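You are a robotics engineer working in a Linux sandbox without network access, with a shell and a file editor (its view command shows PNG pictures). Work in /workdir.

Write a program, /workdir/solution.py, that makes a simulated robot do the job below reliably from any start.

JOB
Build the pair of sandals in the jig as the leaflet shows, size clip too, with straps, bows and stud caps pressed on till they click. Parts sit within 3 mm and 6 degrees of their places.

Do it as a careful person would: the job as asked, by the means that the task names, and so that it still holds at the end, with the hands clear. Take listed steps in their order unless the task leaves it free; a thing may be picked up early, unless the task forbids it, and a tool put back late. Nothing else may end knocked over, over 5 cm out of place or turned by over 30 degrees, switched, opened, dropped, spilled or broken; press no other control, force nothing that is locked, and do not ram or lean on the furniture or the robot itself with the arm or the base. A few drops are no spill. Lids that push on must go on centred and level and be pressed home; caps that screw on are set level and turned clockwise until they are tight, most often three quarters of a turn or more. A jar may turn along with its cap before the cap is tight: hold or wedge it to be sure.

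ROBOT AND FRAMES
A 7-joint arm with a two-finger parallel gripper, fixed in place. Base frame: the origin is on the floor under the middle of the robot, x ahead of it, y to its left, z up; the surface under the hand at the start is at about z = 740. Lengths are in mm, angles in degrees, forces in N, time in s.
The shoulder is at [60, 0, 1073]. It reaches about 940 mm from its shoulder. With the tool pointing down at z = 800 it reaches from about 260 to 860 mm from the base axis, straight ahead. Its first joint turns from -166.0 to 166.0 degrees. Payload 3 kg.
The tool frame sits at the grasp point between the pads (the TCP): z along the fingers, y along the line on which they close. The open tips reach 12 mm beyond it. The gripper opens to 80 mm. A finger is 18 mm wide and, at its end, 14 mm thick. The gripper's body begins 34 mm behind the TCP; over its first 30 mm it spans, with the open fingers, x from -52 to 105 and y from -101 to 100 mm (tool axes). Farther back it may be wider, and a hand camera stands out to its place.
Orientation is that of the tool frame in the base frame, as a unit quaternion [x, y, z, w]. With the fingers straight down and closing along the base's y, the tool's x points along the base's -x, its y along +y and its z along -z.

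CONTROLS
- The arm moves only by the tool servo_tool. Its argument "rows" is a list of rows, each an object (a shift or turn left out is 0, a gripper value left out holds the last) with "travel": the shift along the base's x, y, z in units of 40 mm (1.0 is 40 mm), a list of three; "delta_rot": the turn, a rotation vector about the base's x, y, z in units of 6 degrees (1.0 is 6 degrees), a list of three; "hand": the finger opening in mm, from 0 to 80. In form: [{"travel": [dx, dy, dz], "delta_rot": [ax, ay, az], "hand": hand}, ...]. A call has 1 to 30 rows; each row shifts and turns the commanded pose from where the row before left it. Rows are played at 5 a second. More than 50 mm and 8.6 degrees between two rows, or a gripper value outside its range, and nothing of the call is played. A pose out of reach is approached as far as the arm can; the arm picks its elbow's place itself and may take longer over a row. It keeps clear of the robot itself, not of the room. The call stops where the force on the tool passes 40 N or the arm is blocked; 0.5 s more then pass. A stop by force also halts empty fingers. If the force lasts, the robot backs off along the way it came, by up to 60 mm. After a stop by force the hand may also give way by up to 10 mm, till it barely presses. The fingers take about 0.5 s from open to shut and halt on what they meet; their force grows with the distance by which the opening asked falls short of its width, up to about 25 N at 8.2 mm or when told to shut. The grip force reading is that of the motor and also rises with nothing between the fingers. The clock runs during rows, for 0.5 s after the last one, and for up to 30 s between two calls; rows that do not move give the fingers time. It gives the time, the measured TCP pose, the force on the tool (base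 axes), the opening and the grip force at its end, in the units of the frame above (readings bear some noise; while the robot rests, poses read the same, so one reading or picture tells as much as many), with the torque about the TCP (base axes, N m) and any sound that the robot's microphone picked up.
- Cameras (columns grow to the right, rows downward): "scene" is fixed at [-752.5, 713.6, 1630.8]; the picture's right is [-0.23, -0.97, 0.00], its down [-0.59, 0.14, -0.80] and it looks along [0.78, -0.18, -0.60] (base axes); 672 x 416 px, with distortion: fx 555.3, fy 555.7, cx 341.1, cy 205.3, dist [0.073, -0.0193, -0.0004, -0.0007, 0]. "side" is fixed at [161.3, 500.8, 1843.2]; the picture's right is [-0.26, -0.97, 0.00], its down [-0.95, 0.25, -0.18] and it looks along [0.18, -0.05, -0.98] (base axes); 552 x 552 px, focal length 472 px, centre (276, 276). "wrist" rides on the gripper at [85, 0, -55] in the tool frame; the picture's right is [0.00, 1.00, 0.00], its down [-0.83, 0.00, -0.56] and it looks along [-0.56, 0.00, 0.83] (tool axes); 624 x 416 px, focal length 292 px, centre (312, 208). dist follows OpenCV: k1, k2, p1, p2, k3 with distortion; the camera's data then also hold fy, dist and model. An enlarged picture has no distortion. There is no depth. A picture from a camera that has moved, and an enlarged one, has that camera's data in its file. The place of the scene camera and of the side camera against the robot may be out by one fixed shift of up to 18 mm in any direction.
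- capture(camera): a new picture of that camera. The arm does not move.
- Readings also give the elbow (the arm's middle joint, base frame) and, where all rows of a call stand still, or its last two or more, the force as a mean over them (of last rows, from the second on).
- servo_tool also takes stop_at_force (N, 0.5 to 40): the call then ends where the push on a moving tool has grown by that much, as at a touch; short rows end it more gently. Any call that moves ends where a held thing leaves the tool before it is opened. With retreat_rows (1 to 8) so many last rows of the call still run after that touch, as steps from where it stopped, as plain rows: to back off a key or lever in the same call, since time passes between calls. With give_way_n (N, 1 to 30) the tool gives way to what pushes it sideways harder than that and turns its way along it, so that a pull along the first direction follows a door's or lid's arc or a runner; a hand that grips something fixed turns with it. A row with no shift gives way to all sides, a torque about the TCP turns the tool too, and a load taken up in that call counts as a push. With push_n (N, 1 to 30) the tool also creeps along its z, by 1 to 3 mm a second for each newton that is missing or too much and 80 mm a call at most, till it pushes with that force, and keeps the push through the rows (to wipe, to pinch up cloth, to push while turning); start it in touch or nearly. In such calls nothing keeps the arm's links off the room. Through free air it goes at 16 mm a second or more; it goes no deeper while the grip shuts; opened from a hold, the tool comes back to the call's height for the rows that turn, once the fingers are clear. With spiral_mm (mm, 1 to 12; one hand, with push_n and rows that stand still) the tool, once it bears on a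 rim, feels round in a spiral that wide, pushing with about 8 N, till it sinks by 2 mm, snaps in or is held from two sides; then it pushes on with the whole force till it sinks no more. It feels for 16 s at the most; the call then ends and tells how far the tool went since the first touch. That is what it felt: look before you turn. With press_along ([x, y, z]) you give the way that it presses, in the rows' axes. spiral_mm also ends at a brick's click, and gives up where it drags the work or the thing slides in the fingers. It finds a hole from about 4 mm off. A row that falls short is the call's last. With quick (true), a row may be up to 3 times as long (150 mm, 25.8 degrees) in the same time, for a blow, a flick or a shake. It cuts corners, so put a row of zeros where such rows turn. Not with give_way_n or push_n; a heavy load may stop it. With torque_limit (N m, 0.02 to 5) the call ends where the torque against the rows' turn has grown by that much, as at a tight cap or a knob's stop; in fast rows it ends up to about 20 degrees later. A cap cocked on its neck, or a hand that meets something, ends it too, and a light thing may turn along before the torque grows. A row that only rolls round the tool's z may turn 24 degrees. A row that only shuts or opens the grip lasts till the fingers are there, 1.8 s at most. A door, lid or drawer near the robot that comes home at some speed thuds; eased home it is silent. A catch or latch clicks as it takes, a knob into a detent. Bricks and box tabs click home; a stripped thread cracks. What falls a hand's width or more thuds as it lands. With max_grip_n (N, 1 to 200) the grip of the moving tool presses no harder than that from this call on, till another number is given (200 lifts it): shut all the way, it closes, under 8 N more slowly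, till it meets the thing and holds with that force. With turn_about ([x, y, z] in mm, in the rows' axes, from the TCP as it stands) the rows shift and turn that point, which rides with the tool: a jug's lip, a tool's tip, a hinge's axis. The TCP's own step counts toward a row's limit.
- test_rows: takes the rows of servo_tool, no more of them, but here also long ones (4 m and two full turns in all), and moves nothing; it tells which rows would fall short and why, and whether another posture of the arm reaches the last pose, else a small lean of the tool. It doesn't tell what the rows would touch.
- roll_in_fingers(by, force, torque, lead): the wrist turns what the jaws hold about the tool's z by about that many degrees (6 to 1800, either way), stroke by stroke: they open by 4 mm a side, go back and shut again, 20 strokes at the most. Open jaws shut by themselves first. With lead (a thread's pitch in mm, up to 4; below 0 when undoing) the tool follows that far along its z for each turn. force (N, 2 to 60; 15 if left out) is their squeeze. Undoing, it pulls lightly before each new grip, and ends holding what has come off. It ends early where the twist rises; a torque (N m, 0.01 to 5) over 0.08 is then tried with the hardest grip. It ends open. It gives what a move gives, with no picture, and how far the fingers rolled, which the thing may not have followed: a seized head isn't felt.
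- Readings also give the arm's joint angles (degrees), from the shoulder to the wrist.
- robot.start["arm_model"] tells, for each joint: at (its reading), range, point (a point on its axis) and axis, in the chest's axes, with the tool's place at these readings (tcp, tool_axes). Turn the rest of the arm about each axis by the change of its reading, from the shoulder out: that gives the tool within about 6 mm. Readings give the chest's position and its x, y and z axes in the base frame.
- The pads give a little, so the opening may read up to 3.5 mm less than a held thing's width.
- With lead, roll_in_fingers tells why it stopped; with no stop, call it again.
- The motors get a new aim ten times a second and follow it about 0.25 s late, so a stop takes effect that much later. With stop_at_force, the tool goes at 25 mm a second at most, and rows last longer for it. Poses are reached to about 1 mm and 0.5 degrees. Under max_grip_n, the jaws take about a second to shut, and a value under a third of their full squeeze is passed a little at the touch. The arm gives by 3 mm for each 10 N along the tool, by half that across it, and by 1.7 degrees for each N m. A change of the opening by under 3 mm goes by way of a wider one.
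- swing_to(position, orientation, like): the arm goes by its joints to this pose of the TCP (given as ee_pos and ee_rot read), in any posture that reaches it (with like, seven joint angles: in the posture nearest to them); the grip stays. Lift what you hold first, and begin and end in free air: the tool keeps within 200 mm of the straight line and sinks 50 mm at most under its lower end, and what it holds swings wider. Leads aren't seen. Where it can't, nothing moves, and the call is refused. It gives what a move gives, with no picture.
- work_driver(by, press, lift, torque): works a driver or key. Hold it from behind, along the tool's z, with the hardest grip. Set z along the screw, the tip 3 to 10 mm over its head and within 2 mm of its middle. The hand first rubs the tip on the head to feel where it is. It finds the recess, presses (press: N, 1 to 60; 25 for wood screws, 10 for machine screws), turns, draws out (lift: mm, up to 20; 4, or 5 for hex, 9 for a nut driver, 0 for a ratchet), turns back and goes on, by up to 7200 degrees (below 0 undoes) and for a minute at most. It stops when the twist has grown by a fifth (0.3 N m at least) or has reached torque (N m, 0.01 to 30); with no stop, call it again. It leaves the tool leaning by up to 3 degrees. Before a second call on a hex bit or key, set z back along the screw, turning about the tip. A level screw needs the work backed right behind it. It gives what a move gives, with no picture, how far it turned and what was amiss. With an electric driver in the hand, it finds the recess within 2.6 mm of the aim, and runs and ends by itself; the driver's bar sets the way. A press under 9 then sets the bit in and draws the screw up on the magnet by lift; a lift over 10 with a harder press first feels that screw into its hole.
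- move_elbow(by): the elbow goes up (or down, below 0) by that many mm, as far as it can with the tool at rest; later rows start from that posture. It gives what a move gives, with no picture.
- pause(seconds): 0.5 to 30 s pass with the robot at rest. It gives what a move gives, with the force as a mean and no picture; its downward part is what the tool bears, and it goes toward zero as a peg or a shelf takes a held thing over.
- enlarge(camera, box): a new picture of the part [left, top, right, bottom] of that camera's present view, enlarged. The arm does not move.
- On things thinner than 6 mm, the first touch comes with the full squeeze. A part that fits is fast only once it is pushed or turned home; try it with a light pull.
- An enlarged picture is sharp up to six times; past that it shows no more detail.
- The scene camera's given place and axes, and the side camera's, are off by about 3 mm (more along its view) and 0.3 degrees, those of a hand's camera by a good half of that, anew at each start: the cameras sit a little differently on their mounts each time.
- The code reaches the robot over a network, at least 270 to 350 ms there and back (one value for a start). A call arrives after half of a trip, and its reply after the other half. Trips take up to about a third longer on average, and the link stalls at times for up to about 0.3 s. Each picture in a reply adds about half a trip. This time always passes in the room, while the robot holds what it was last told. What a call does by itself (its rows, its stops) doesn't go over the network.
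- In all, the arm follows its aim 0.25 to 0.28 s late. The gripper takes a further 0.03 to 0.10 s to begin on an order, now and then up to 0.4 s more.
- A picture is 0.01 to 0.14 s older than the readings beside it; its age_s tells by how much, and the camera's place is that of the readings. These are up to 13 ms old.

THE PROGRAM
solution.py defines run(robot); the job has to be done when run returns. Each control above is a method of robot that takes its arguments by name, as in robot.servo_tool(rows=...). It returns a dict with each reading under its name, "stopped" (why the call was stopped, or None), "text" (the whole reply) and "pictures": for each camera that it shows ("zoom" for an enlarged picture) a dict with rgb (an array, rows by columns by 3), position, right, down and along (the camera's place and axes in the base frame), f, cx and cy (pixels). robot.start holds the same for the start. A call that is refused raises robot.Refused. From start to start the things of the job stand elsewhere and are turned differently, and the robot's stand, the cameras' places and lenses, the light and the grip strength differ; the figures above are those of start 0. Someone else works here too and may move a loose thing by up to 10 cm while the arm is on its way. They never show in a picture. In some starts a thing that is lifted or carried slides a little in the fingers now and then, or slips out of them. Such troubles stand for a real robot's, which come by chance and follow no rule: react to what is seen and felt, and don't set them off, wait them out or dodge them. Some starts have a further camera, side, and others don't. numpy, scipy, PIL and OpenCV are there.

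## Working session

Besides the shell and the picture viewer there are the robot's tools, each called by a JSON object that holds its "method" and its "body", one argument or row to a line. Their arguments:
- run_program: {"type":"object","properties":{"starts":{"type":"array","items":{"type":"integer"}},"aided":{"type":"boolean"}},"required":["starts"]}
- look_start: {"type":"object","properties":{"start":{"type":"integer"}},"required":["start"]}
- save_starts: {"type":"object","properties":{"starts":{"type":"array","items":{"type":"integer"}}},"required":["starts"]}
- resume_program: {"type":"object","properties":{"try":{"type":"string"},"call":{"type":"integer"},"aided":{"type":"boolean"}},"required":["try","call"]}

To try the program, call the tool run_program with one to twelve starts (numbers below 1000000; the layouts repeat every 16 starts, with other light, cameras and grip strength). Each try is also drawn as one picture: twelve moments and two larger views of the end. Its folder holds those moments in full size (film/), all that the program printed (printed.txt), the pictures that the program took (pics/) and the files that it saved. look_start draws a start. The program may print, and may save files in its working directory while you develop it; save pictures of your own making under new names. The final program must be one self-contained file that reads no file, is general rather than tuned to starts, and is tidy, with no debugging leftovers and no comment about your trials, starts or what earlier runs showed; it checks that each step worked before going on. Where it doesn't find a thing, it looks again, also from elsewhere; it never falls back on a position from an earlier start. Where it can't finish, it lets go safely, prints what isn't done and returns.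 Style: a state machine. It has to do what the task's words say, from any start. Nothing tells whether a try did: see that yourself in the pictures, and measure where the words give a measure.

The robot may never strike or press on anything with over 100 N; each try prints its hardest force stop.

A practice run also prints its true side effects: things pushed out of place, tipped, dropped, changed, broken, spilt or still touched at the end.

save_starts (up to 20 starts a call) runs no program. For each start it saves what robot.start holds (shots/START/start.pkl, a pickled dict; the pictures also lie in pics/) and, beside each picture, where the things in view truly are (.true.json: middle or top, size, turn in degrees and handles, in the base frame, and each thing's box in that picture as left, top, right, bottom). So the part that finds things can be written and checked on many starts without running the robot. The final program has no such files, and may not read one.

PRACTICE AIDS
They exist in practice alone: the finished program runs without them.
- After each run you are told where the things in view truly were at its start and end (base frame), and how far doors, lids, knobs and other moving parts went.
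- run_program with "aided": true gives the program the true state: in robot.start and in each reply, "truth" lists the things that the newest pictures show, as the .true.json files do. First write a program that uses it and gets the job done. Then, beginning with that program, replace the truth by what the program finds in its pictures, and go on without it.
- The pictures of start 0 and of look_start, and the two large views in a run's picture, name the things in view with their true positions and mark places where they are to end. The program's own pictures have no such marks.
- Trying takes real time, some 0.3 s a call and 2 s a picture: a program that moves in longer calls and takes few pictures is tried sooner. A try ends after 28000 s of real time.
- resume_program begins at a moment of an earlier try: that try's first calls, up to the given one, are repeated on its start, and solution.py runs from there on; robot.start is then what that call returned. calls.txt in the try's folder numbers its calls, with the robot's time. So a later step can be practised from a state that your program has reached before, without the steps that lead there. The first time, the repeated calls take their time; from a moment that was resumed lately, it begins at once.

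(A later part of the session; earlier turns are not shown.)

```bash
cd /workdir && ls && wc -l src/*.py && cat build.py
```

```text
build.py
dev
pics
runs
shots
solution.py
src
start0
t0.py
t1.py
t2.py
  356 src/a_shapes.py
  394 src/b_vision.py
  391 src/c_plan.py
  171 src/d_hand.py
  371 src/e_machine.py
   85 src/z_debug.py
 1768 total
import glob,sys
core=''.join(open(f).read() for f in sorted(glob.glob('/workdir/src/[a-y]_*.py'))).rstrip()+'\n'
open('/workdir/dev/core.py','w').write(core)
if 'final' in sys.argv: open('/workdir/solution.py','w').write(core)
elif 'debug' in sys.argv: open('/workdir/solution.py','w').write(core+open('/workdir/src/z_debug.py').read().replace('#EXTRA',sys.argv[2] if len(sys.argv)>2 else ''))
```

```bash
cd /workdir && cat src/a_shapes.py
```

```text
"""Builds the pair of sandals in the jig, in the leaflet's order.

The hand camera finds the jig, is calibrated on it and then finds the parts by
fitting their outlines. Each part is gripped in a way that suits both where it
lies and where it goes (or is laid down and gripped anew), measured in the
fingers, pressed home under a force guard and checked by ear and by eye.

Lengths are in mm, angles in degrees, forces in N. Poses are 4 x 4 matrices.
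"""
from collections import namedtuple
from dataclasses import dataclass
from enum import Enum, auto

import cv2
import numpy as np
from numpy.linalg import inv, norm
from scipy import ndimage
from scipy.spatial import ConvexHull
from scipy.spatial.transform import Rotation

# ---------------------------------------------------------------- poses

UP = np.array([0., 0., 1.])
LEFT, RIGHT = -1, 1


def pose(position=(0, 0, 0), rotation=np.eye(3)):
    position, rotation = np.asarray(position, float), np.asarray(rotation, float)
    out = np.zeros(np.broadcast_shapes(position.shape[:-1], rotation.shape[:-2]) + (4, 4))
    out[..., :3, :3], out[..., :3, 3], out[..., 3, 3] = rotation, position, 1
    return out


def shift(x=0., y=0., z=0.):
    return pose(np.stack(np.broadcast_arrays(x, y, z), -1))


def turn(x=0., y=0., z=0.):
    """The pose, or poses, of a rotation vector."""
    vector = np.stack(np.broadcast_arrays(x, y, z), -1).astype(float)
    matrix = Rotation.from_rotvec(vector.reshape(-1, 3), degrees=True).as_matrix()
    return pose(rotation=matrix.reshape(vector.shape + (3,)))


def turn_between(start, end):
    """The rotation vector, in base axes, that takes one pose to the other."""
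    return Rotation.from_matrix(end[..., :3, :3] @ np.swapaxes(start[..., :3, :3], -1, -2)).as_rotvec(degrees=True)


def tipping(start, end):
    """The shortest rotation vector that takes one direction to the other."""
    axis = np.cross(start, end)
    return axis / max(norm(axis), 1e-9) * np.degrees(np.arctan2(norm(axis), start @ end))


def about(point, rotation):
    return pose(point) @ rotation @ pose(-np.asarray(point))


def apply(frame, points):
    """One point or a list of points, under one pose or many."""
    points = np.asarray(points, float)
    if points.ndim == 1:
        return frame[..., :3, :3] @ points + frame[..., :3, 3]
    return points @ np.swapaxes(frame[..., :3, :3], -1, -2) + frame[..., None, :3, 3]


def unit(vectors):
    return vectors / np.maximum(norm(vectors, axis=-1, keepdims=True), 1e-9)


def dot(a, b):
    return (a * b).sum(-1)


def wrap(angle, low=-180.):
    return (angle - low) % 360 + low


def grid(*axes):
    """All combinations of the given values, one flat array for each axis."""
    return [g.ravel() for g in np.meshgrid(*axes, indexing='ij')]


def spread_out(points, count):
    """So many of the points, as far from each other as can be."""
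    gap = norm(points - points.mean(0), axis=1)
    chosen = []
    for _ in range(min(count, len(points))):
        chosen.append(points[gap.argmax()])
        gap = np.minimum(gap if len(chosen) > 1 else np.inf, norm(points - chosen[-1], axis=1))
    return np.array(chosen)


DOWN = turn(y=180)

# ---------------------------------------------------------------- shapes
# A shape is a union of convex solids, each given by its corners. Its origin is at
# its foot as built in, with x across the sandal and y toward the toe.

SOLE_ROWS = np.array([  # y, least x, greatest x of the left sole
    (-79.9, -2.8, 2.8), (-79.2, -5.8, 5.8), (-77.8, -9.5, 9.5), (-75.7, -13.3, 13.3), (-73, -16.5, 16.5),
    (-70, -19, 19), (-66, -21.4, 21.4), (-61, -23.3, 23.3), (-56, -24.4, 24.4), (-45, -25.1, 25.1),
    (-32, -25.3, 25), (-21, -25.2, 24.7), (-12, -25.6, 24.7), (-5, -26.8, 25), (4, -28.2, 26.2),
    (14, -29.1, 28), (23, -29.4, 29.6), (30, -29.1, 29.8), (37, -27.9, 29.8), (44, -26, 29.6),
    (51, -22.7, 28.8), (57, -18.8, 27.6), (62, -14.5, 25.8), (66, -10.4, 23.5), (69.5, -6.1, 20.6),
    (72, -2.1, 17.6), (73.7, 1.9, 14.3), (74.5, 4.8, 11.5)])
SLOTS = {'toe': (22.8, 32.5), 'instep': (18.5, -4.5), 'heel': (18., -42.5)}
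PIN_Y = 57.5
JIG_HALF, JIG_TOP = 98.05, 15.
POCKET = {side: shift(48 * side, 2.5, 12) for side in (LEFT, RIGHT)}
BAND = 3.


def box(x0, x1, y0, y1, z0, z1):
    return np.column_stack(grid((x0, x1), (y0, y1), (z0, z1))).astype(float)


def circle(radius, x=0., y=0., corners=20):
    angle = np.arange(corners) * 2 * np.pi / corners
    return np.c_[x + radius * np.cos(angle), y + radius * np.sin(angle)]


def oblong(half_x, half_y, x=0., y=0.):
    return np.array([(-1, -1), (1, -1), (1, 1), (-1, 1)]) * (half_x, half_y) + (x, y)


def prism(polygon, *levels, axis=2):
    return np.vstack([np.insert(np.asarray(polygon, float), axis, level, axis=1) for level in levels])


def lathe(profile, y=0.):
    return np.vstack([prism(circle(radius, 0, y), z) for radius, z in profile])


def mirrored(solids, by=(-1, 1, 1)):
    return solids + [solid * by for solid in solids]


def ribbon(path, low, high, axis):
    """A band along a flat path, one solid for each stretch."""
    path = np.array(path, float)
    side = unit(np.diff(path, axis=0))[:, ::-1] * (1, -1) * BAND / 2
    following = np.r_[side[1:], side[-1:]]
    return [prism([a - n, a + n, b - n, b + n, b - m, b + m], low, high, axis=axis)
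            for a, b, n, m in zip(path, path[1:], side, following)]


def tab(x):
    return np.r_[prism(oblong(1.5, 5, x), 1.8, 14), prism(oblong(.63, 3.8, x), 0)]


def skin(solids, spacing):
    """Points all over the surface of the solids, their corners among them."""
    points = [np.vstack(solids)]
    for solid in solids:
        for a, b, c in solid[ConvexHull(solid).simplices]:
            s, t = grid(*(np.linspace(0, 1, int(2 * norm(end - a) / spacing) + 2) for end in (b, c)))
            points.append((a + np.outer(s, b - a) + np.outer(t, c - a))[s + t <= 1])
    points = np.vstack(points)
    return points[np.unique(np.round(points / spacing), axis=0, return_index=True)[1]]


def sole_outline(side, rows=SOLE_ROWS):
    """Counter-clockwise outline of a sole, or of a stretch of it."""
    outline = np.r_[rows[:, [2, 0]], rows[::-1, [1, 0]]]
    return outline if side == LEFT else outline[::-1] * (-1, 1)


Hold = namedtuple('Hold', 'spin point width opening cost')
Hold.__doc__ = 'Where the pads may pinch a shape; spin is 90 to close along its x and 0 along its y.'


class Shape:
    """The model of one kind of thing: its look, its ways to rest and its places to be held."""

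    def __init__(self, name, colour, solids, pits=(), rims=(), brinks=(), holds=(), rests=(), spins=(0,), side=None):
        self.name, self.colour, self.solids, self.holds, self.side = name, colour, solids, holds, side
        self.rests = np.array([np.eye(4), *rests])
        self.twins = turn(z=np.array(spins))
        self.corners = np.vstack(solids)
        self.centre = (self.corners.min(0) + self.corners.max(0)) / 2
        self.radius = norm(self.corners - self.centre, axis=1).max()
        inner = np.vstack([s + np.clip(.6 * (s.mean(0) - s), -1.5, 1.5) for s in solids])
        self.probes = [(colour, spread_out(inner, 36))]
        if pits:
            self.probes.append(('pit', np.repeat([pit.mean(0) for pit in pits], 4, axis=0)))
        self.creases = self.creases_of([] if rims else solids)
        self.rims, self.rim_colour = self.rims_of(pits or rims), 'pit' if pits else colour
        self.brinks = self.rims_of(brinks)
        self.skin = skin(solids, max(3., self.radius / 12))

    @staticmethod
    def creases_of(solids):
        """Both ends and both face normals of each edge."""
        creases = [np.zeros((0, 4, 3))]
        for solid in solids:
            hull = ConvexHull(solid)
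            normal = hull.equations[:, :3]
            for k in range(3):
                other = hull.neighbors[:, k]
                real = (other > np.arange(len(other))) & (dot(normal, normal[other]) < .99999)
                ends = solid[np.delete(hull.simplices, k, axis=1)]
                creases.append(np.concatenate([ends, normal[:, None], normal[other, None]], 1)[real])
        return np.concatenate(creases)

    @staticmethod
    def rims_of(loops):
        """Both ends and the outward direction of each edge of flat loops that have the face on their left."""
        rims = [np.zeros((0, 3, 3))]
        for loop in loops:
            end = np.roll(loop, -1, axis=0)
            rims.append(np.stack([loop, end, np.cross(unit(end - loop), UP)], 1))
        return np.concatenate(rims)

    def middle(self, frame):
        return apply(frame, self.centre)

    def bottom(self, frame):
        return apply(frame, self.corners)[..., 2].min(-1)

    def placed(self, frame):
        return [apply(frame, solid) for solid in self.solids]

    def twin_nearest(self, frame, other):
        """Of the poses that look like this one, the one that is turned most like the other."""
        twins = frame @ self.twins
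        return twins[norm(turn_between(twins, other), axis=1).argmin()]

    def apart(self, frame, other):
        """Distance and angle between two poses of the shape."""
        if len(self.twins) > 2:
            angle = norm(tipping(frame[:3, 2], other[:3, 2]))
        else:
            angle = norm(turn_between(self.twin_nearest(frame, other), other))
        return norm(self.middle(frame) - self.middle(other)), angle


def make_sole(name, colour, thickness, side):
    cuts = [0, 10, 11, 12, 13, 14, 15, 16, len(SOLE_ROWS) - 1]
    solids = [prism(sole_outline(side, SOLE_ROWS[a:b + 1]), 0, thickness) for a, b in zip(cuts, cuts[1:])]
    pits = []
    if name == 'outsole':
        solids += [lathe([(2.5, thickness), (2.5, 22.7), (1.7, 23.5)], y) for y in (-PIN_Y, PIN_Y)]
    else:
        pits = [oblong(2, 5.5, sign * x, y) for x, y in SLOTS.values() for sign in (-1, 1)]
        pits += [circle(2.9, 0, y, 12) for y in (-PIN_Y, PIN_Y)]
    hold = Hold(90, (.3 * side, -20, 8 if thickness > 10 else thickness - 1.5), 50, 70, 0)
    return Shape(name, colour, solids, [prism(pit[::-1], thickness) for pit in pits],
                 brinks=[prism(sole_outline(side), thickness)], holds=[hold], side=side)


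def make_arch(name, path, width, boss, stud_top, waist):
    top = path[-1][1]
    solids = mirrored([tab(path[0][0])] + ribbon(path, -width / 2, width / 2, axis=1))
    solids.append(lathe([(boss, top), (boss, stud_top - 4.1)]))
    solids.append(lathe([(2.5, stud_top - 4.1), (2.5, stud_top - .8), (1.7, stud_top)]))
    across = 2 * max(x for x, _ in path) + BAND
    holds = [Hold(90, (0, 0, waist), across, across + 14, 0), Hold(0, (0, 0, top), width, width + 14, 1)]
    holds += [Hold(0, (sign * path[-4][0], 0, path[-4][1]), width, width + 14, 6) for sign in (-1, 1)]
    return Shape(name, 'black', solids, holds=holds, rests=[turn(x=88)], spins=(0, 180))


def make_heel_strap():
    leg = ribbon([(18, 14), (18, 16.9), (21, 24.9), (22.5, 33), (22.5, 39)], -7, 7, axis=1)
    band = ribbon([(22.5, 7), (22.5, -23.4), (21.1, -28.8), (16.5, -33.8), (10.7, -36), (0, -36)], 39, 50.8, axis=2)
    holds = [Hold(90, (0, -1, 43), 48, 62, 0), Hold(90, (0, -14, 45), 48, 62, 3)]
    shape = Shape('heel strap', 'black', mirrored([tab(18)] + leg + band), holds=holds)
    shape.rests = np.array([turn(x=49.06), turn(x=180), turn(x=-90), turn(y=90), turn(y=-90)])
    return shape


def make_bow():
    outer = np.array([(4, 3.7), (14.2, 7.5), (15.3, 7.05), (15.8, 6)])
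    inner = np.array([(4, 2.9), (14.2, 6.7), (15, 6)])
    wing = np.vstack(mirrored([prism(outer, 1.1, 7.9), prism(inner, .3, 8.7)], (1, -1, 1)))
    knot = lathe([(5.84, 0), (5.84, 9.34), (5.42, 10.32), (4.44, 10.74)])
    holds = [Hold(90, (0, 0, 5.5), 31.6, 44, 0), Hold(0, (0, 0, 5.5), 11.7, 28, 4)]
    return Shape('bow', 'magenta', mirrored([wing]) + [knot], holds=holds, rests=[turn(x=90), turn(x=180)],
                 spins=(0, 180))


def make_cap():
    dome = lathe([(7, 0), (7, 8.2), (6, 9.25), (4.5, 10.4), (2.3, 11.3)])
    return Shape('stud cap', 'gold', [dome], holds=[Hold(90, (0, 0, 5.5), 14, 26, 0)],
                 rests=[turn(x=90), turn(x=180)], spins=range(0, 360, 15))


def make_clip():
    leg = np.r_[box(-6, 6, 2.08, 5.5, 1.2, 10.4), box(-6, 6, 2.88, 5.5, 0, 0)]
    back = np.r_[box(-6, 6, -5.5, 5.5, 10.4, 13.4), box(-5.3, 5.3, -4.8, 4.8, 14.1, 14.1)]
    holds = [Hold(0, (0, 0, 8), 11, 23, 0), Hold(90, (0, 0, 8), 12, 24, 2)]
    return Shape('size clip', 'gold', mirrored([leg], (1, -1, 1)) + [back], holds=holds,
                 rests=[turn(x=90), turn(y=90), turn(x=180)], spins=(0, 180))


def make_jig():
    rims = [prism(oblong(JIG_HALF, JIG_HALF), JIG_TOP)]
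    for side, pocket in POCKET.items():
        outline = sole_outline(side)
        outward = unit(np.roll(outline, -1, 0) - np.roll(outline, 1, 0))[:, ::-1] * (1, -1)
        rims.append(prism((outline + .8 * outward + pocket[:2, 3])[::-1], JIG_TOP))
    return Shape('jig', 'teal', [prism(oblong(JIG_HALF, JIG_HALF), 0, JIG_TOP)], rims=rims)


JIG = make_jig()
OUTSOLE, MIDSOLE, FOOTBED = ({side: make_sole(*kind, side) for side in (LEFT, RIGHT)}
                             for kind in (('outsole', 'white', 7), ('midsole', 'cork', 12), ('footbed', 'rose', 5)))
TOE_STRAP = make_arch('toe strap', [(22.8, 14), (22.8, 17.9), (25.28, 22.3), (25.1, 26.4), (23, 30.2), (19.1, 33.4),
                                    (13.7, 35.85), (7.14, 37.4), (0, 37.9)], 16, 7, 44.3, 24)
INSTEP_STRAP = make_arch('instep strap', [(18.5, 14), (18.5, 17.8), (21.15, 25.1), (21.1, 31.1), (20.25, 35.6),
                                          (18, 40.5), (15.35, 43.6), (11.66, 46.65), (5.95, 49.1), (0, 49.8)],
                         14, 6, 56.2, 28)
HEEL_STRAP, BOW, CAP, CLIP = make_heel_strap(), make_bow(), make_cap(), make_clip()

Step = namedtuple('Step', 'shape side host seat depth clicks')
Step.__doc__ = 'A part, the part that takes it, its seat in that part and how deep it goes in.'


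def leaflet_steps():
    def pair(make):
        return [make(side) for side in (LEFT, RIGHT)]

    def strap(shape, slot):
        return pair(lambda s: Step(shape, s, FOOTBED[s], shift(0, SLOTS[slot][1], -9), 14, True))

    return (pair(lambda s: Step(OUTSOLE[s], s, JIG, POCKET[s], 3, False))
            + pair(lambda s: Step(MIDSOLE[s], s, OUTSOLE[s], shift(z=7), 16.5, False))
            + pair(lambda s: Step(FOOTBED[s], s, MIDSOLE[s], shift(z=12), 4.5, False))
            + strap(TOE_STRAP, 'toe') + strap(INSTEP_STRAP, 'instep') + strap(HEEL_STRAP, 'heel')
            + pair(lambda s: Step(BOW, s, TOE_STRAP, shift(z=40.2), 4.2, True))
            + pair(lambda s: Step(CAP, s, INSTEP_STRAP, shift(z=52.2), 4.2, True))
            + [Step(CLIP, LEFT, HEEL_STRAP, shift(0, -36, 40.4), 10.4, False)])


STEPS = leaflet_steps()
FAMILIES = [list(OUTSOLE.values()), list(MIDSOLE.values()), list(FOOTBED.values()),
            [TOE_STRAP, INSTEP_STRAP, HEEL_STRAP], [BOW], [CAP, CLIP]]


def family_of(shape):
    """The shapes that this one may be mistaken for."""
    return next(family for family in FAMILIES if shape in family)


def finger_solids(opening):
    """Both fingers in the tool frame."""
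    pad = np.r_[box(-9, 9, 0, 14.5, -6, 10), box(-8, 8, 0, 13, 12.3, 12.3)]
    shank = np.r_[box(-9.5, 9.5, 6, 16, -6, -6), box(-11, 11, 4, 27, -36, -36)]
    return mirrored([pad + (0, opening / 2, 0), shank + (0, opening / 2, 0)], (1, -1, 1))


HAND_SOLIDS = [np.r_[box(-20, 20, -101, 101, -34, -34), box(-32, 32, -103, 103, -95, -95)],
               box(-52, -31, -25, 25, -100, -46), box(70, 105, -16, 16, -78, -42), box(25, 90, -14, 14, -100, -70),
               box(-45, 45, -103, 103, -150, -95), box(-55, 55, -55, 55, -265, -150)]
```

```bash
cd /workdir && cat src/b_vision.py
```

```text
# ---------------------------------------------------------------- pictures

CAMERA = pose((85, 0, -55), np.array([(0, 1, 0), unit(np.array([-125., 0, -85])), unit(np.array([-85., 0, 125]))]).T)


class Eye:
    """What is learnt about the hand camera: how it sits on its mount, and how the table looks to it."""

    def __init__(self):
        self.mount = np.eye(4)
        self.table_colour = None


class View:
    """One picture of the hand camera."""

    def __init__(self, picture, eye, opening):
        self.rgb, self.eye, self.opening, self.focal = picture['rgb'], eye, opening, picture['f']
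        self.size = np.array(self.rgb.shape[1::-1])
        self.middle = np.array([picture['cx'], picture['cy']]) - .5
        self.given = pose(picture['position'], np.array([picture[k] for k in ('right', 'down', 'along')]).T)
        self.tool = self.given @ inv(CAMERA)
        self.layers = {}

    @property
    def camera(self):
        return self.given @ self.eye.mount

    def project(self, points):
        camera = self.camera
        local = (points - camera[:3, 3]) @ camera[:3, :3]
        return local[..., :2] / np.maximum(local[..., 2:], 5) * self.focal + self.middle

    def grain(self, point):
        """Millimetres for each pixel at a point."""
        camera = self.camera
        return max((point - camera[:3, 3]) @ camera[:3, 2], 20) / self.focal

    def on_level(self, pixels, z):
        """Where the rays through the pixels meet a level plane."""
        camera = self.camera
        rays = np.insert((np.asarray(pixels, float) - self.middle) / self.focal, 2, 1, axis=-1) @ camera[:3, :3].T
        return camera[:3, 3] + rays * (z - camera[2, 3]) / np.minimum(rays[..., 2:], -.05)

    def cover(self, solids):
        """The mask of what the solids hide."""
        mask = np.zeros(self.rgb.shape[:2], np.uint8)
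        if len(solids):
            pixels = np.round(self.project(np.vstack(solids)).clip(-2e4, 2e4) * 16).astype(np.int32)
            for corners in np.split(pixels, np.cumsum([len(solid) for solid in solids[:-1]], dtype=int)):
                cv2.fillConvexPoly(mask, cv2.convexHull(corners), 1, shift=4)
        return mask

    def clear_of(self, solids=(), fingers=True):
        """The mask of where neither the fingers nor the solids are in the way."""
        hand = [apply(self.tool, solid) for solid in finger_solids(self.opening)] if fingers else []
        mask = 1 - cv2.dilate(self.cover(hand + list(solids)), np.ones((7, 7), np.uint8))
        mask[:3], mask[-3:], mask[:, :3], mask[:, -3:] = 0, 0, 0, 0
        return mask

    def layer(self, name):
        """A picture that is worked out from this one: the likeness to a colour, or one of its sources."""
        if name not in self.layers:
            self.layers[name] = self.make_layer(name)
        return self.layers[name]

    def make_layer(self, name):
        if name == 'open':
            return self.clear_of()
        if name == 'balanced':
            return cv2.GaussianBlur((self.rgb / self.eye.table_colour).astype(np.float32), (0, 0), .7) + .05
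        red, green, blue = cv2.split(self.layer('balanced'))
        if name == 'lightness':
            return np.log(red + green)
        a, b = np.log(red / green), np.log(blue / green)
        margins = {
            'table': lambda: [(.11 - abs(b - a + .01)) / .03, (.07 - abs(a + b)) / .03, (green - .5) / .1],
            'teal': lambda: [(-.17 - a) / .05, (-.09 - a - b) / .05, (b + .08) / .05, (green - .45) / .1],
            'white': lambda: [(b - a - .1 * green + .025) / .03, (a + .16) / .03, (green - .45) / .1,
                              (.1 - a - b) / .04],
            'cork': lambda: [(a - b - .2) / .08, (.16 - abs(1.4 * a + b)) / .06],
            'rose': lambda: [(a + b - .11) / .05, (a - .05) / .04, (.42 - a) / .08],
            'magenta': lambda: [(a + b - .5) / .12, (b - .08) / .06],
            'gold': lambda: [(-.22 - b - 1.6 * a) / .1, (a + .12) / .05],
            'black': lambda: [(.43 + .5 * np.clip(b - a, -.4, .1) + 2 * np.clip(b - a - .1, 0, .2) - green) / .08,
                              (red + blue - 2 * green + .06) / .03],
        }[name]()
        return np.clip(.5 + .5 * np.minimum.reduce(margins), 0, 1)

    def spots(self, colour, grain):
        """The mask of a colour, less the areas that are too broad for a part of that colour."""
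        def disc(size):
            return cv2.getStructuringElement(cv2.MORPH_RECT, (int(size / grain) | 1,) * 2)

        if colour == 'pit':
            dark = cv2.morphologyEx(self.layer('lightness'), cv2.MORPH_BLACKHAT, disc(9)) > .4
            _, labels, stats, _ = cv2.connectedComponentsWithStats(dark.astype(np.uint8))
            small = (stats[:, 2:4].max(1) * grain < 18) & (stats[:, 4] * grain ** 2 > 6)
            return (small[labels] & dark).astype(np.uint8)
        mask = (self.layer(colour) > .5).astype(np.uint8)
        broad = cv2.morphologyEx(mask, cv2.MORPH_OPEN, disc(30 if colour in ('black', 'gold') else 200),
                                 borderType=cv2.BORDER_CONSTANT, borderValue=0)
        return mask & (1 - cv2.dilate(broad, disc(6)))


def sample(image, pixels, smooth=True):
    """The values of an image at pixel places of any shape; zero outside it."""
    flat = pixels.reshape(-1, 2).astype(np.float32)
    padded = np.resize(flat, (len(flat) // 512 + 1, 512, 2))
    values = cv2.remap(image, padded, None, cv2.INTER_LINEAR if smooth else cv2.INTER_NEAREST)
    return values.reshape((-1,) + image.shape[2:])[:len(flat)].reshape(pixels.shape[:-1] + image.shape[2:])


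# ---------------------------------------------------------------- fitting outlines

Edges = namedtuple('Edges', 'points normals offsets found trust')
Match = namedtuple('Match', 'score shape frame')


def dots_along(view, starts, ends, outward, count):
    """Evenly spaced points on edges, their pixels, their outward normals in the picture and their edge's number."""
    first, last = view.project(starts), view.project(ends)
    length = norm(last - first, axis=1) + 1e-9
    total = np.cumsum(length)
    spacing = max(1.5, length.sum() / count)
    at = np.arange(spacing / 2, length.sum(), spacing)
    edge = np.searchsorted(total, at).clip(0, len(total) - 1)
    points = ends[edge] + (starts - ends)[edge] * ((total[edge] - at) / length[edge])[:, None]
    pixels = view.project(points)
    normals = unit(last - first)[edge, ::-1] * (1, -1)
    normals *= np.sign(dot(normals, view.project(points + .1 * outward[edge]) - pixels))[:, None]
    return points, pixels, normals, edge


def find_edges(view, pixels, normals, reach, colour):
    """How far along each normal the colour ends, in pixels, and whether it does."""
    step = max(.5, reach / 14)
    lag = int(round(2 / step)) or 1
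    count = int(reach / step) + 1
    along = np.arange(-count - lag, count + lag + 1) * step
    places = pixels[:, None] + normals[:, None] * along[:, None]
    likeness = sample(view.layer('lightness' if colour == 'pit' else colour), places)
    drop = np.clip(likeness[:, :-2 * lag] - likeness[:, 2 * lag:], 0, .6)
    tint = sample(view.layer('balanced'), places) + 1e-3
    tint = tint / tint.sum(-1, keepdims=True) if colour in ('gold', 'magenta') else tint ** 2
    slope = norm(ndimage.gaussian_filter1d(tint, max(.7 / step, .6), axis=1, order=1), axis=-1)[:, lag:-lag]
    along = along[lag:-lag]
    strength = drop * slope
    best = (strength ** .5 * np.exp(-.7 * (along / reach) ** 2))[:, 1:-1].argmax(1) + 1
    before, peak, after = (strength[np.arange(len(best)), best + k] for k in (-1, 0, 1))
    between = np.clip(.5 * (before - after) / np.minimum(before - 2 * peak + after, -1e-9), -1, 1)
    return along[best] + step * between, drop[np.arange(len(best)), best] > .25


def trace(shape, frame, view, clear, reach):
    """Compares a shape's outline, and the rims on its top, with a picture."""
    eye = apply(inv(frame), view.camera[:3, 3])
    sight = unit(eye - shape.creases[:, 0])
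    facing = dot(shape.creases[:, 2:], sight[:, None])
    outline = facing[:, 0] * facing[:, 1] < 0
    if len(shape.brinks):
        outline &= shape.creases[:, :2, 2].min(1) > 0
    brinks = shape.brinks[dot(shape.brinks[:, 2], unit(eye - shape.brinks[:, 0])) > .1]
    creases, squareness = shape.creases[outline], facing[outline].max(1)
    glossy = np.clip((squareness - .15) / .2, .1, 1) if shape.colour == 'black' else np.ones(len(creases))
    groups = [(creases, unit(creases[:, 2] + creases[:, 3]), glossy, shape.colour, True),
              (shape.rims, shape.rims[:, 2], np.full(len(shape.rims), 1.5), shape.rim_colour, False),
              (brinks, brinks[:, 2], np.full(len(brinks), .4), 'pit', False)]
    reach = max(2., reach / view.grain(shape.middle(frame)))
    parts = [Edges(np.zeros((0, 3)), np.zeros((0, 2)), np.zeros(0), np.zeros(0, bool), np.zeros(0))]
    for edges, outward, trust, colour, is_outline in groups:
        if not len(edges):
            continue
        points, pixels, normals, edge = dots_along(view, apply(frame, edges[:, 0]), apply(frame, edges[:, 1]),
                                                   outward @ frame[:3, :3].T, 200 + 20 * len(shape.solids))
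        keep = sample(clear, pixels, False) > 0
        if is_outline and keep.any():
            body = view.cover(shape.placed(frame))
            keep &= (sample(body, pixels + 1.6 * normals, False) | sample(body, pixels + 3 * normals, False)) == 0
        if keep.any():
            offsets, found = find_edges(view, pixels[keep], normals[keep], reach, colour)
            parts.append(Edges(points[keep], normals[keep], offsets, found, trust[edge[keep]]))
    return Edges(*map(np.concatenate, zip(*parts)))


def edge_slopes(view, edges, pivot):
    """How each edge point moves along its normal, in pixels, for a shift and for a turn about the pivot."""
    camera = view.camera
    local = (edges.points - camera[:3, 3]) @ camera[:3, :3]
    depth = local[:, 2:]
    slope = np.c_[edges.normals, -dot(edges.normals, local[:, :2] / depth)] * view.focal / depth @ camera[:3, :3].T
    return np.c_[slope, np.radians(np.cross(edges.points - pivot, slope))]


def robust_step(slopes, misses, weights, scale, stiffness, gone):
    """One least-squares step that discounts outliers and is drawn back toward the start."""
    step = np.zeros(slopes.shape[1])
    for widening in (2, 1, 1):
        w = weights / (1 + ((misses - slopes @ step) / (scale * widening)) ** 2)
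        step = np.linalg.solve(slopes.T * w @ slopes + np.diag(stiffness), slopes.T @ (w * misses) - stiffness * gone)
    return step


def refine(shape, frame, views, spread, reach=4., clear=None, axes=np.eye(3)):
    """Fits a pose to pictures. spread is how far it may be off, along and about the given axes."""
    clear = clear or [view.layer('open') for view in views]
    stiffness, gone = 1 / np.square(np.array(spread, float)), np.zeros(6)
    both = np.kron(np.eye(2), axes)
    score = 0.
    for span in [*reach * .6 ** np.arange(max(1, np.log(reach / .7) / .51)), .8, .8]:
        pivot, rows = shape.middle(frame), []
        for view, mask in zip(views, clear):
            edges, grain = trace(shape, frame, view, mask, span), view.grain(pivot)
            noise = np.full(len(edges.trust), .12 + .3 * grain)
            share = edges.trust * min(1, 40 / max(len(noise), 1))
            rows.append((edge_slopes(view, edges, pivot) @ both * grain, edges.offsets * grain, edges.found, share, noise))
        slopes, misses, found, share, noise = map(np.concatenate, zip(*rows))
        if found.sum() < 8:
            return Match(0., shape, frame)
        step = robust_step(slopes, misses, found * share / noise ** 2, np.maximum(noise, span / 4), stiffness, gone)
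        gone += step
        move = both @ step
        frame = pose(move[:3]) @ about(pivot, turn(*move[3:])) @ frame
        agrees = found * np.exp(-.5 * ((misses - slopes @ step) / (2 * noise)) ** 2)
        score = agrees @ share / (share.sum() + 2)
    return Match(score, shape, frame)


def calibrate(eye, jig, views):
    """Fits the jig's pose and the camera's place on its mount to pictures of the jig."""
    stiffness = 1 / np.square([30, 30, 30, .2, .2, 10, 4, 4, 4, .5, .5, .5])
    gone = np.zeros(12)
    for span in (8, 5, 3, 2, 1, 1, 1):
        rows = []
        for view in views:
            edges, grain = trace(JIG, jig, view, view.layer('open'), span), view.grain(jig[:3, 3])
            camera = view.camera
            own = -edge_slopes(view, edges, camera[:3, 3]) @ np.kron(np.eye(2), camera[:3, :3])
            slopes = np.c_[edge_slopes(view, edges, jig[:3, 3]), own] * grain
            rows.append((slopes, edges.offsets * grain, edges.found / (.15 + .3 * grain) ** 2))
        step = robust_step(*map(np.concatenate, zip(*rows)), span / 4, stiffness, gone)
        gone += step
        jig = pose(step[:3]) @ about(jig[:3, 3], turn(*step[3:6])) @ jig
        eye.mount = eye.mount @ pose(step[6:9]) @ turn(*step[9:])
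    return jig


# ---------------------------------------------------------------- finding things

LEVEL = (20, 20, 4, .2, .2, 30)
FREE = (20, 20, 10, 20, 20, 30)


def find_jig(view, table):
    """The best match for the jig in one picture, or None."""
    mask = cv2.morphologyEx((view.layer('teal') > .5).astype(np.uint8), cv2.MORPH_OPEN, np.ones((3, 3), np.uint8))
    matches = []
    for contour in cv2.findContours(mask, cv2.RETR_EXTERNAL, cv2.CHAIN_APPROX_SIMPLE)[0]:
        plan = view.on_level(contour[:, 0], table + JIG_TOP)[:, :2]
        (x, y), sides, angle = cv2.minAreaRect(plan.astype(np.float32))
        if min(sides) > .7 * JIG_HALF and 1.3 * JIG_HALF < max(sides) < 3 * JIG_HALF:
            matches += [refine(JIG, shift(x, y, table) @ turn(z=angle + quarter), [view], (30, 30, 20, .1, .1, 10), 10)
                        for quarter in range(0, 360, 90)]
    return max(matches, key=lambda match: match.score, default=None)


class Search:
    """Looks for parts in a set of pictures, in whatever way they lie."""

    def __init__(self, views, table, known=()):
        self.views, self.table, self.known = views, table, known
        self.masks, self.fields, self.clears = {}, {}, {}

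    def clear(self, view):
        if view not in self.clears:
            self.clears[view] = view.clear_of(self.known)
        return self.clears[view]

    def mask(self, view, colour):
        if (view, colour) not in self.masks:
            grain = view.grain(view.on_level(view.size / 2, self.table + 20))
            self.masks[view, colour] = view.spots(colour, grain) & self.clear(view)
        return self.masks[view, colour]

    def field(self, view, colour):
        """For each pixel: how far the colour is, that distance's slopes, and whether the pixel is in the clear."""
        if (view, colour) not in self.fields:
            clear = self.clear(view)
            gap = cv2.distanceTransform(clear & (1 - self.mask(view, colour)), cv2.DIST_L2, 5)
            down, right = np.gradient(cv2.GaussianBlur(gap, (0, 0), 1))
            self.fields[view, colour] = np.dstack([gap, right, down, clear])
        return self.fields[view, colour]

    def seeing(self, point):
        views = [view for view in self.views if sample(self.clear(view), view.project(point), False)]
        return sorted(views, key=lambda view: norm(view.camera[:3, 3] - point))[:4]

    def seeds(self, shape, centre, radius, allowed):
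        """Places where the pictures agree on a patch of the shape's colour and size, the strongest first."""
        cell = 3.
        axis = np.arange(-radius - 60, radius + 60, cell)
        x, y = np.meshgrid(centre[0] + axis, centre[1] + axis)
        blur = .35 * shape.radius / cell
        lifts = (10, 28) if shape.side else (22, 40) if shape.radius > 25 else (6, 22, 40)
        places = np.array([np.dstack([x, y, np.full_like(x, self.table + lift)]) for lift in lifts])
        shown, seen = np.zeros((2,) + places.shape[:3], np.float32)
        for view in self.views:
            pixels = view.project(places)
            shown += sample(self.mask(view, shape.probes[-1][0]), pixels, False)
            seen += sample(self.clear(view), pixels, False)
        share = shown / np.maximum(seen, 1) * allowed(places)
        patch = np.array([cv2.GaussianBlur(level, (0, 0), blur) for level in share])
        level, patch = patch.argmax(0), patch.max(0)
        least = .015 if shape.rim_colour == 'pit' else .1
        peaks = (patch == ndimage.maximum_filter(patch, int(2 * blur) | 3)) & (patch > least)
        rows, columns = np.nonzero(peaks & (np.hypot(x - centre[0], y - centre[1]) < radius))
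        order = np.argsort(-patch[rows, columns])[:24]
        return places[level[rows, columns], rows, columns][order]

    def draw_in(self, shape, frames, views, spread):
        """Pulls many guesses at once into the shape's colour; gives them and how far off they remain."""
        stiffness = 1 / np.square(np.array(spread, float))
        for slack in (12, 8, 6, 4, 3, 2, 2, 1.5, 1.5):
            pivots = shape.middle(frames)
            matrix, pull = np.tile(np.diag(stiffness + .02), (len(frames), 1, 1)), np.zeros((len(frames), 6))
            cost, count = np.full(len(frames), 12.), np.full(len(frames), 3.)
            for colour, probes in shape.probes:
                points = apply(frames, probes)
                for view in views:
                    camera = view.camera
                    pixels = view.project(points)
                    field = sample(self.field(view, colour), pixels)
                    gap = field[..., 0] * view.grain(pivots.mean(0))
                    slope = np.dstack([field[..., 1:3], -dot(field[..., 1:3], pixels - view.middle) / view.focal])
                    slope = slope @ camera[:3, :3].T
                    slope = np.dstack([slope, np.radians(np.cross(points - pivots[:, None], slope))])
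                    weighted = np.swapaxes(slope / (1 + (gap[..., None] / slack) ** 2), 1, 2)
                    matrix += weighted @ slope
                    pull -= (weighted @ gap[..., None])[..., 0]
                    cost += np.minimum(gap, 4).sum(1)
                    count += field[..., 3].sum(1)
            step = np.linalg.solve(matrix, pull[..., None])[..., 0]
            step[:, 3:5] *= spread[3] > 1
            frames = pose(step[:, :3]) @ about(pivots, turn(*step[:, 3:].T)) @ frames
        return frames, cost / count + np.maximum(self.table - 3 - shape.bottom(frames), 0) * .1

    def guesses(self, shape, seed):
        """The shape in each of its ways to rest, turned all round, at a seed."""
        frames = []
        for rest in shape.rests:
            upright = abs(rest[2, 2]) > .99
            turns = np.arange(0, 360 / (len(shape.twins) if upright else 1), 20 if shape.radius > 25 else 30)
            turned = turn(z=turns) @ rest
            turned = pose(seed - shape.middle(turned)) @ turned
            frames.append(shift(z=np.maximum(self.table - shape.bottom(turned), 0)) @ turned)
        return np.concatenate(frames)

    def match(self, shape, seed, tries):
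        """The pose of the shape, near a seed, that fits the pictures best."""
        best, views = Match(0., shape, np.eye(4)), self.seeing(seed)
        if not views:
            return best
        clear = [self.clear(view) for view in views]
        frames = self.guesses(shape, seed)
        for spread, handicap in ((LEVEL, 0), (FREE, .04)):
            frames, costs = self.draw_in(shape, frames, views, spread)
            tried = []
            for k in np.argsort(costs):
                if len(tried) == tries or costs[k] > min(1.6, costs.min() + .5):
                    break
                if all(shape.apart(frames[k], other)[1] > 14 for other in tried):
                    tried.append(frames[k])
                    found = refine(shape, frames[k], views, spread, 3, clear)
                    if shape.bottom(found.frame) > self.table - 4 and found.score - handicap > best.score:
                        best = found._replace(score=found.score - handicap)
        return best

    def find(self, shapes, centre, radius, tries, allowed=lambda places: True):
        """Matches for shapes of one colour within a radius, the best first, no two in one place."""
        seeds = self.seeds(shapes[0], centre, radius, allowed)
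        matches = [self.match(shape, seed, tries) for seed in seeds for shape in shapes]
        kept = []
        for match in sorted(matches, key=lambda match: -match.score):
            if match.score > .3 and not any(overlap(match, other) for other in kept):
                kept.append(match)
        return kept


def overlap(one, other):
    """Whether two matches claim the same thing."""
    gap = norm(one.shape.middle(one.frame) - other.shape.middle(other.frame))
    return gap < min(.45 * (one.shape.radius + other.shape.radius), 30)
```

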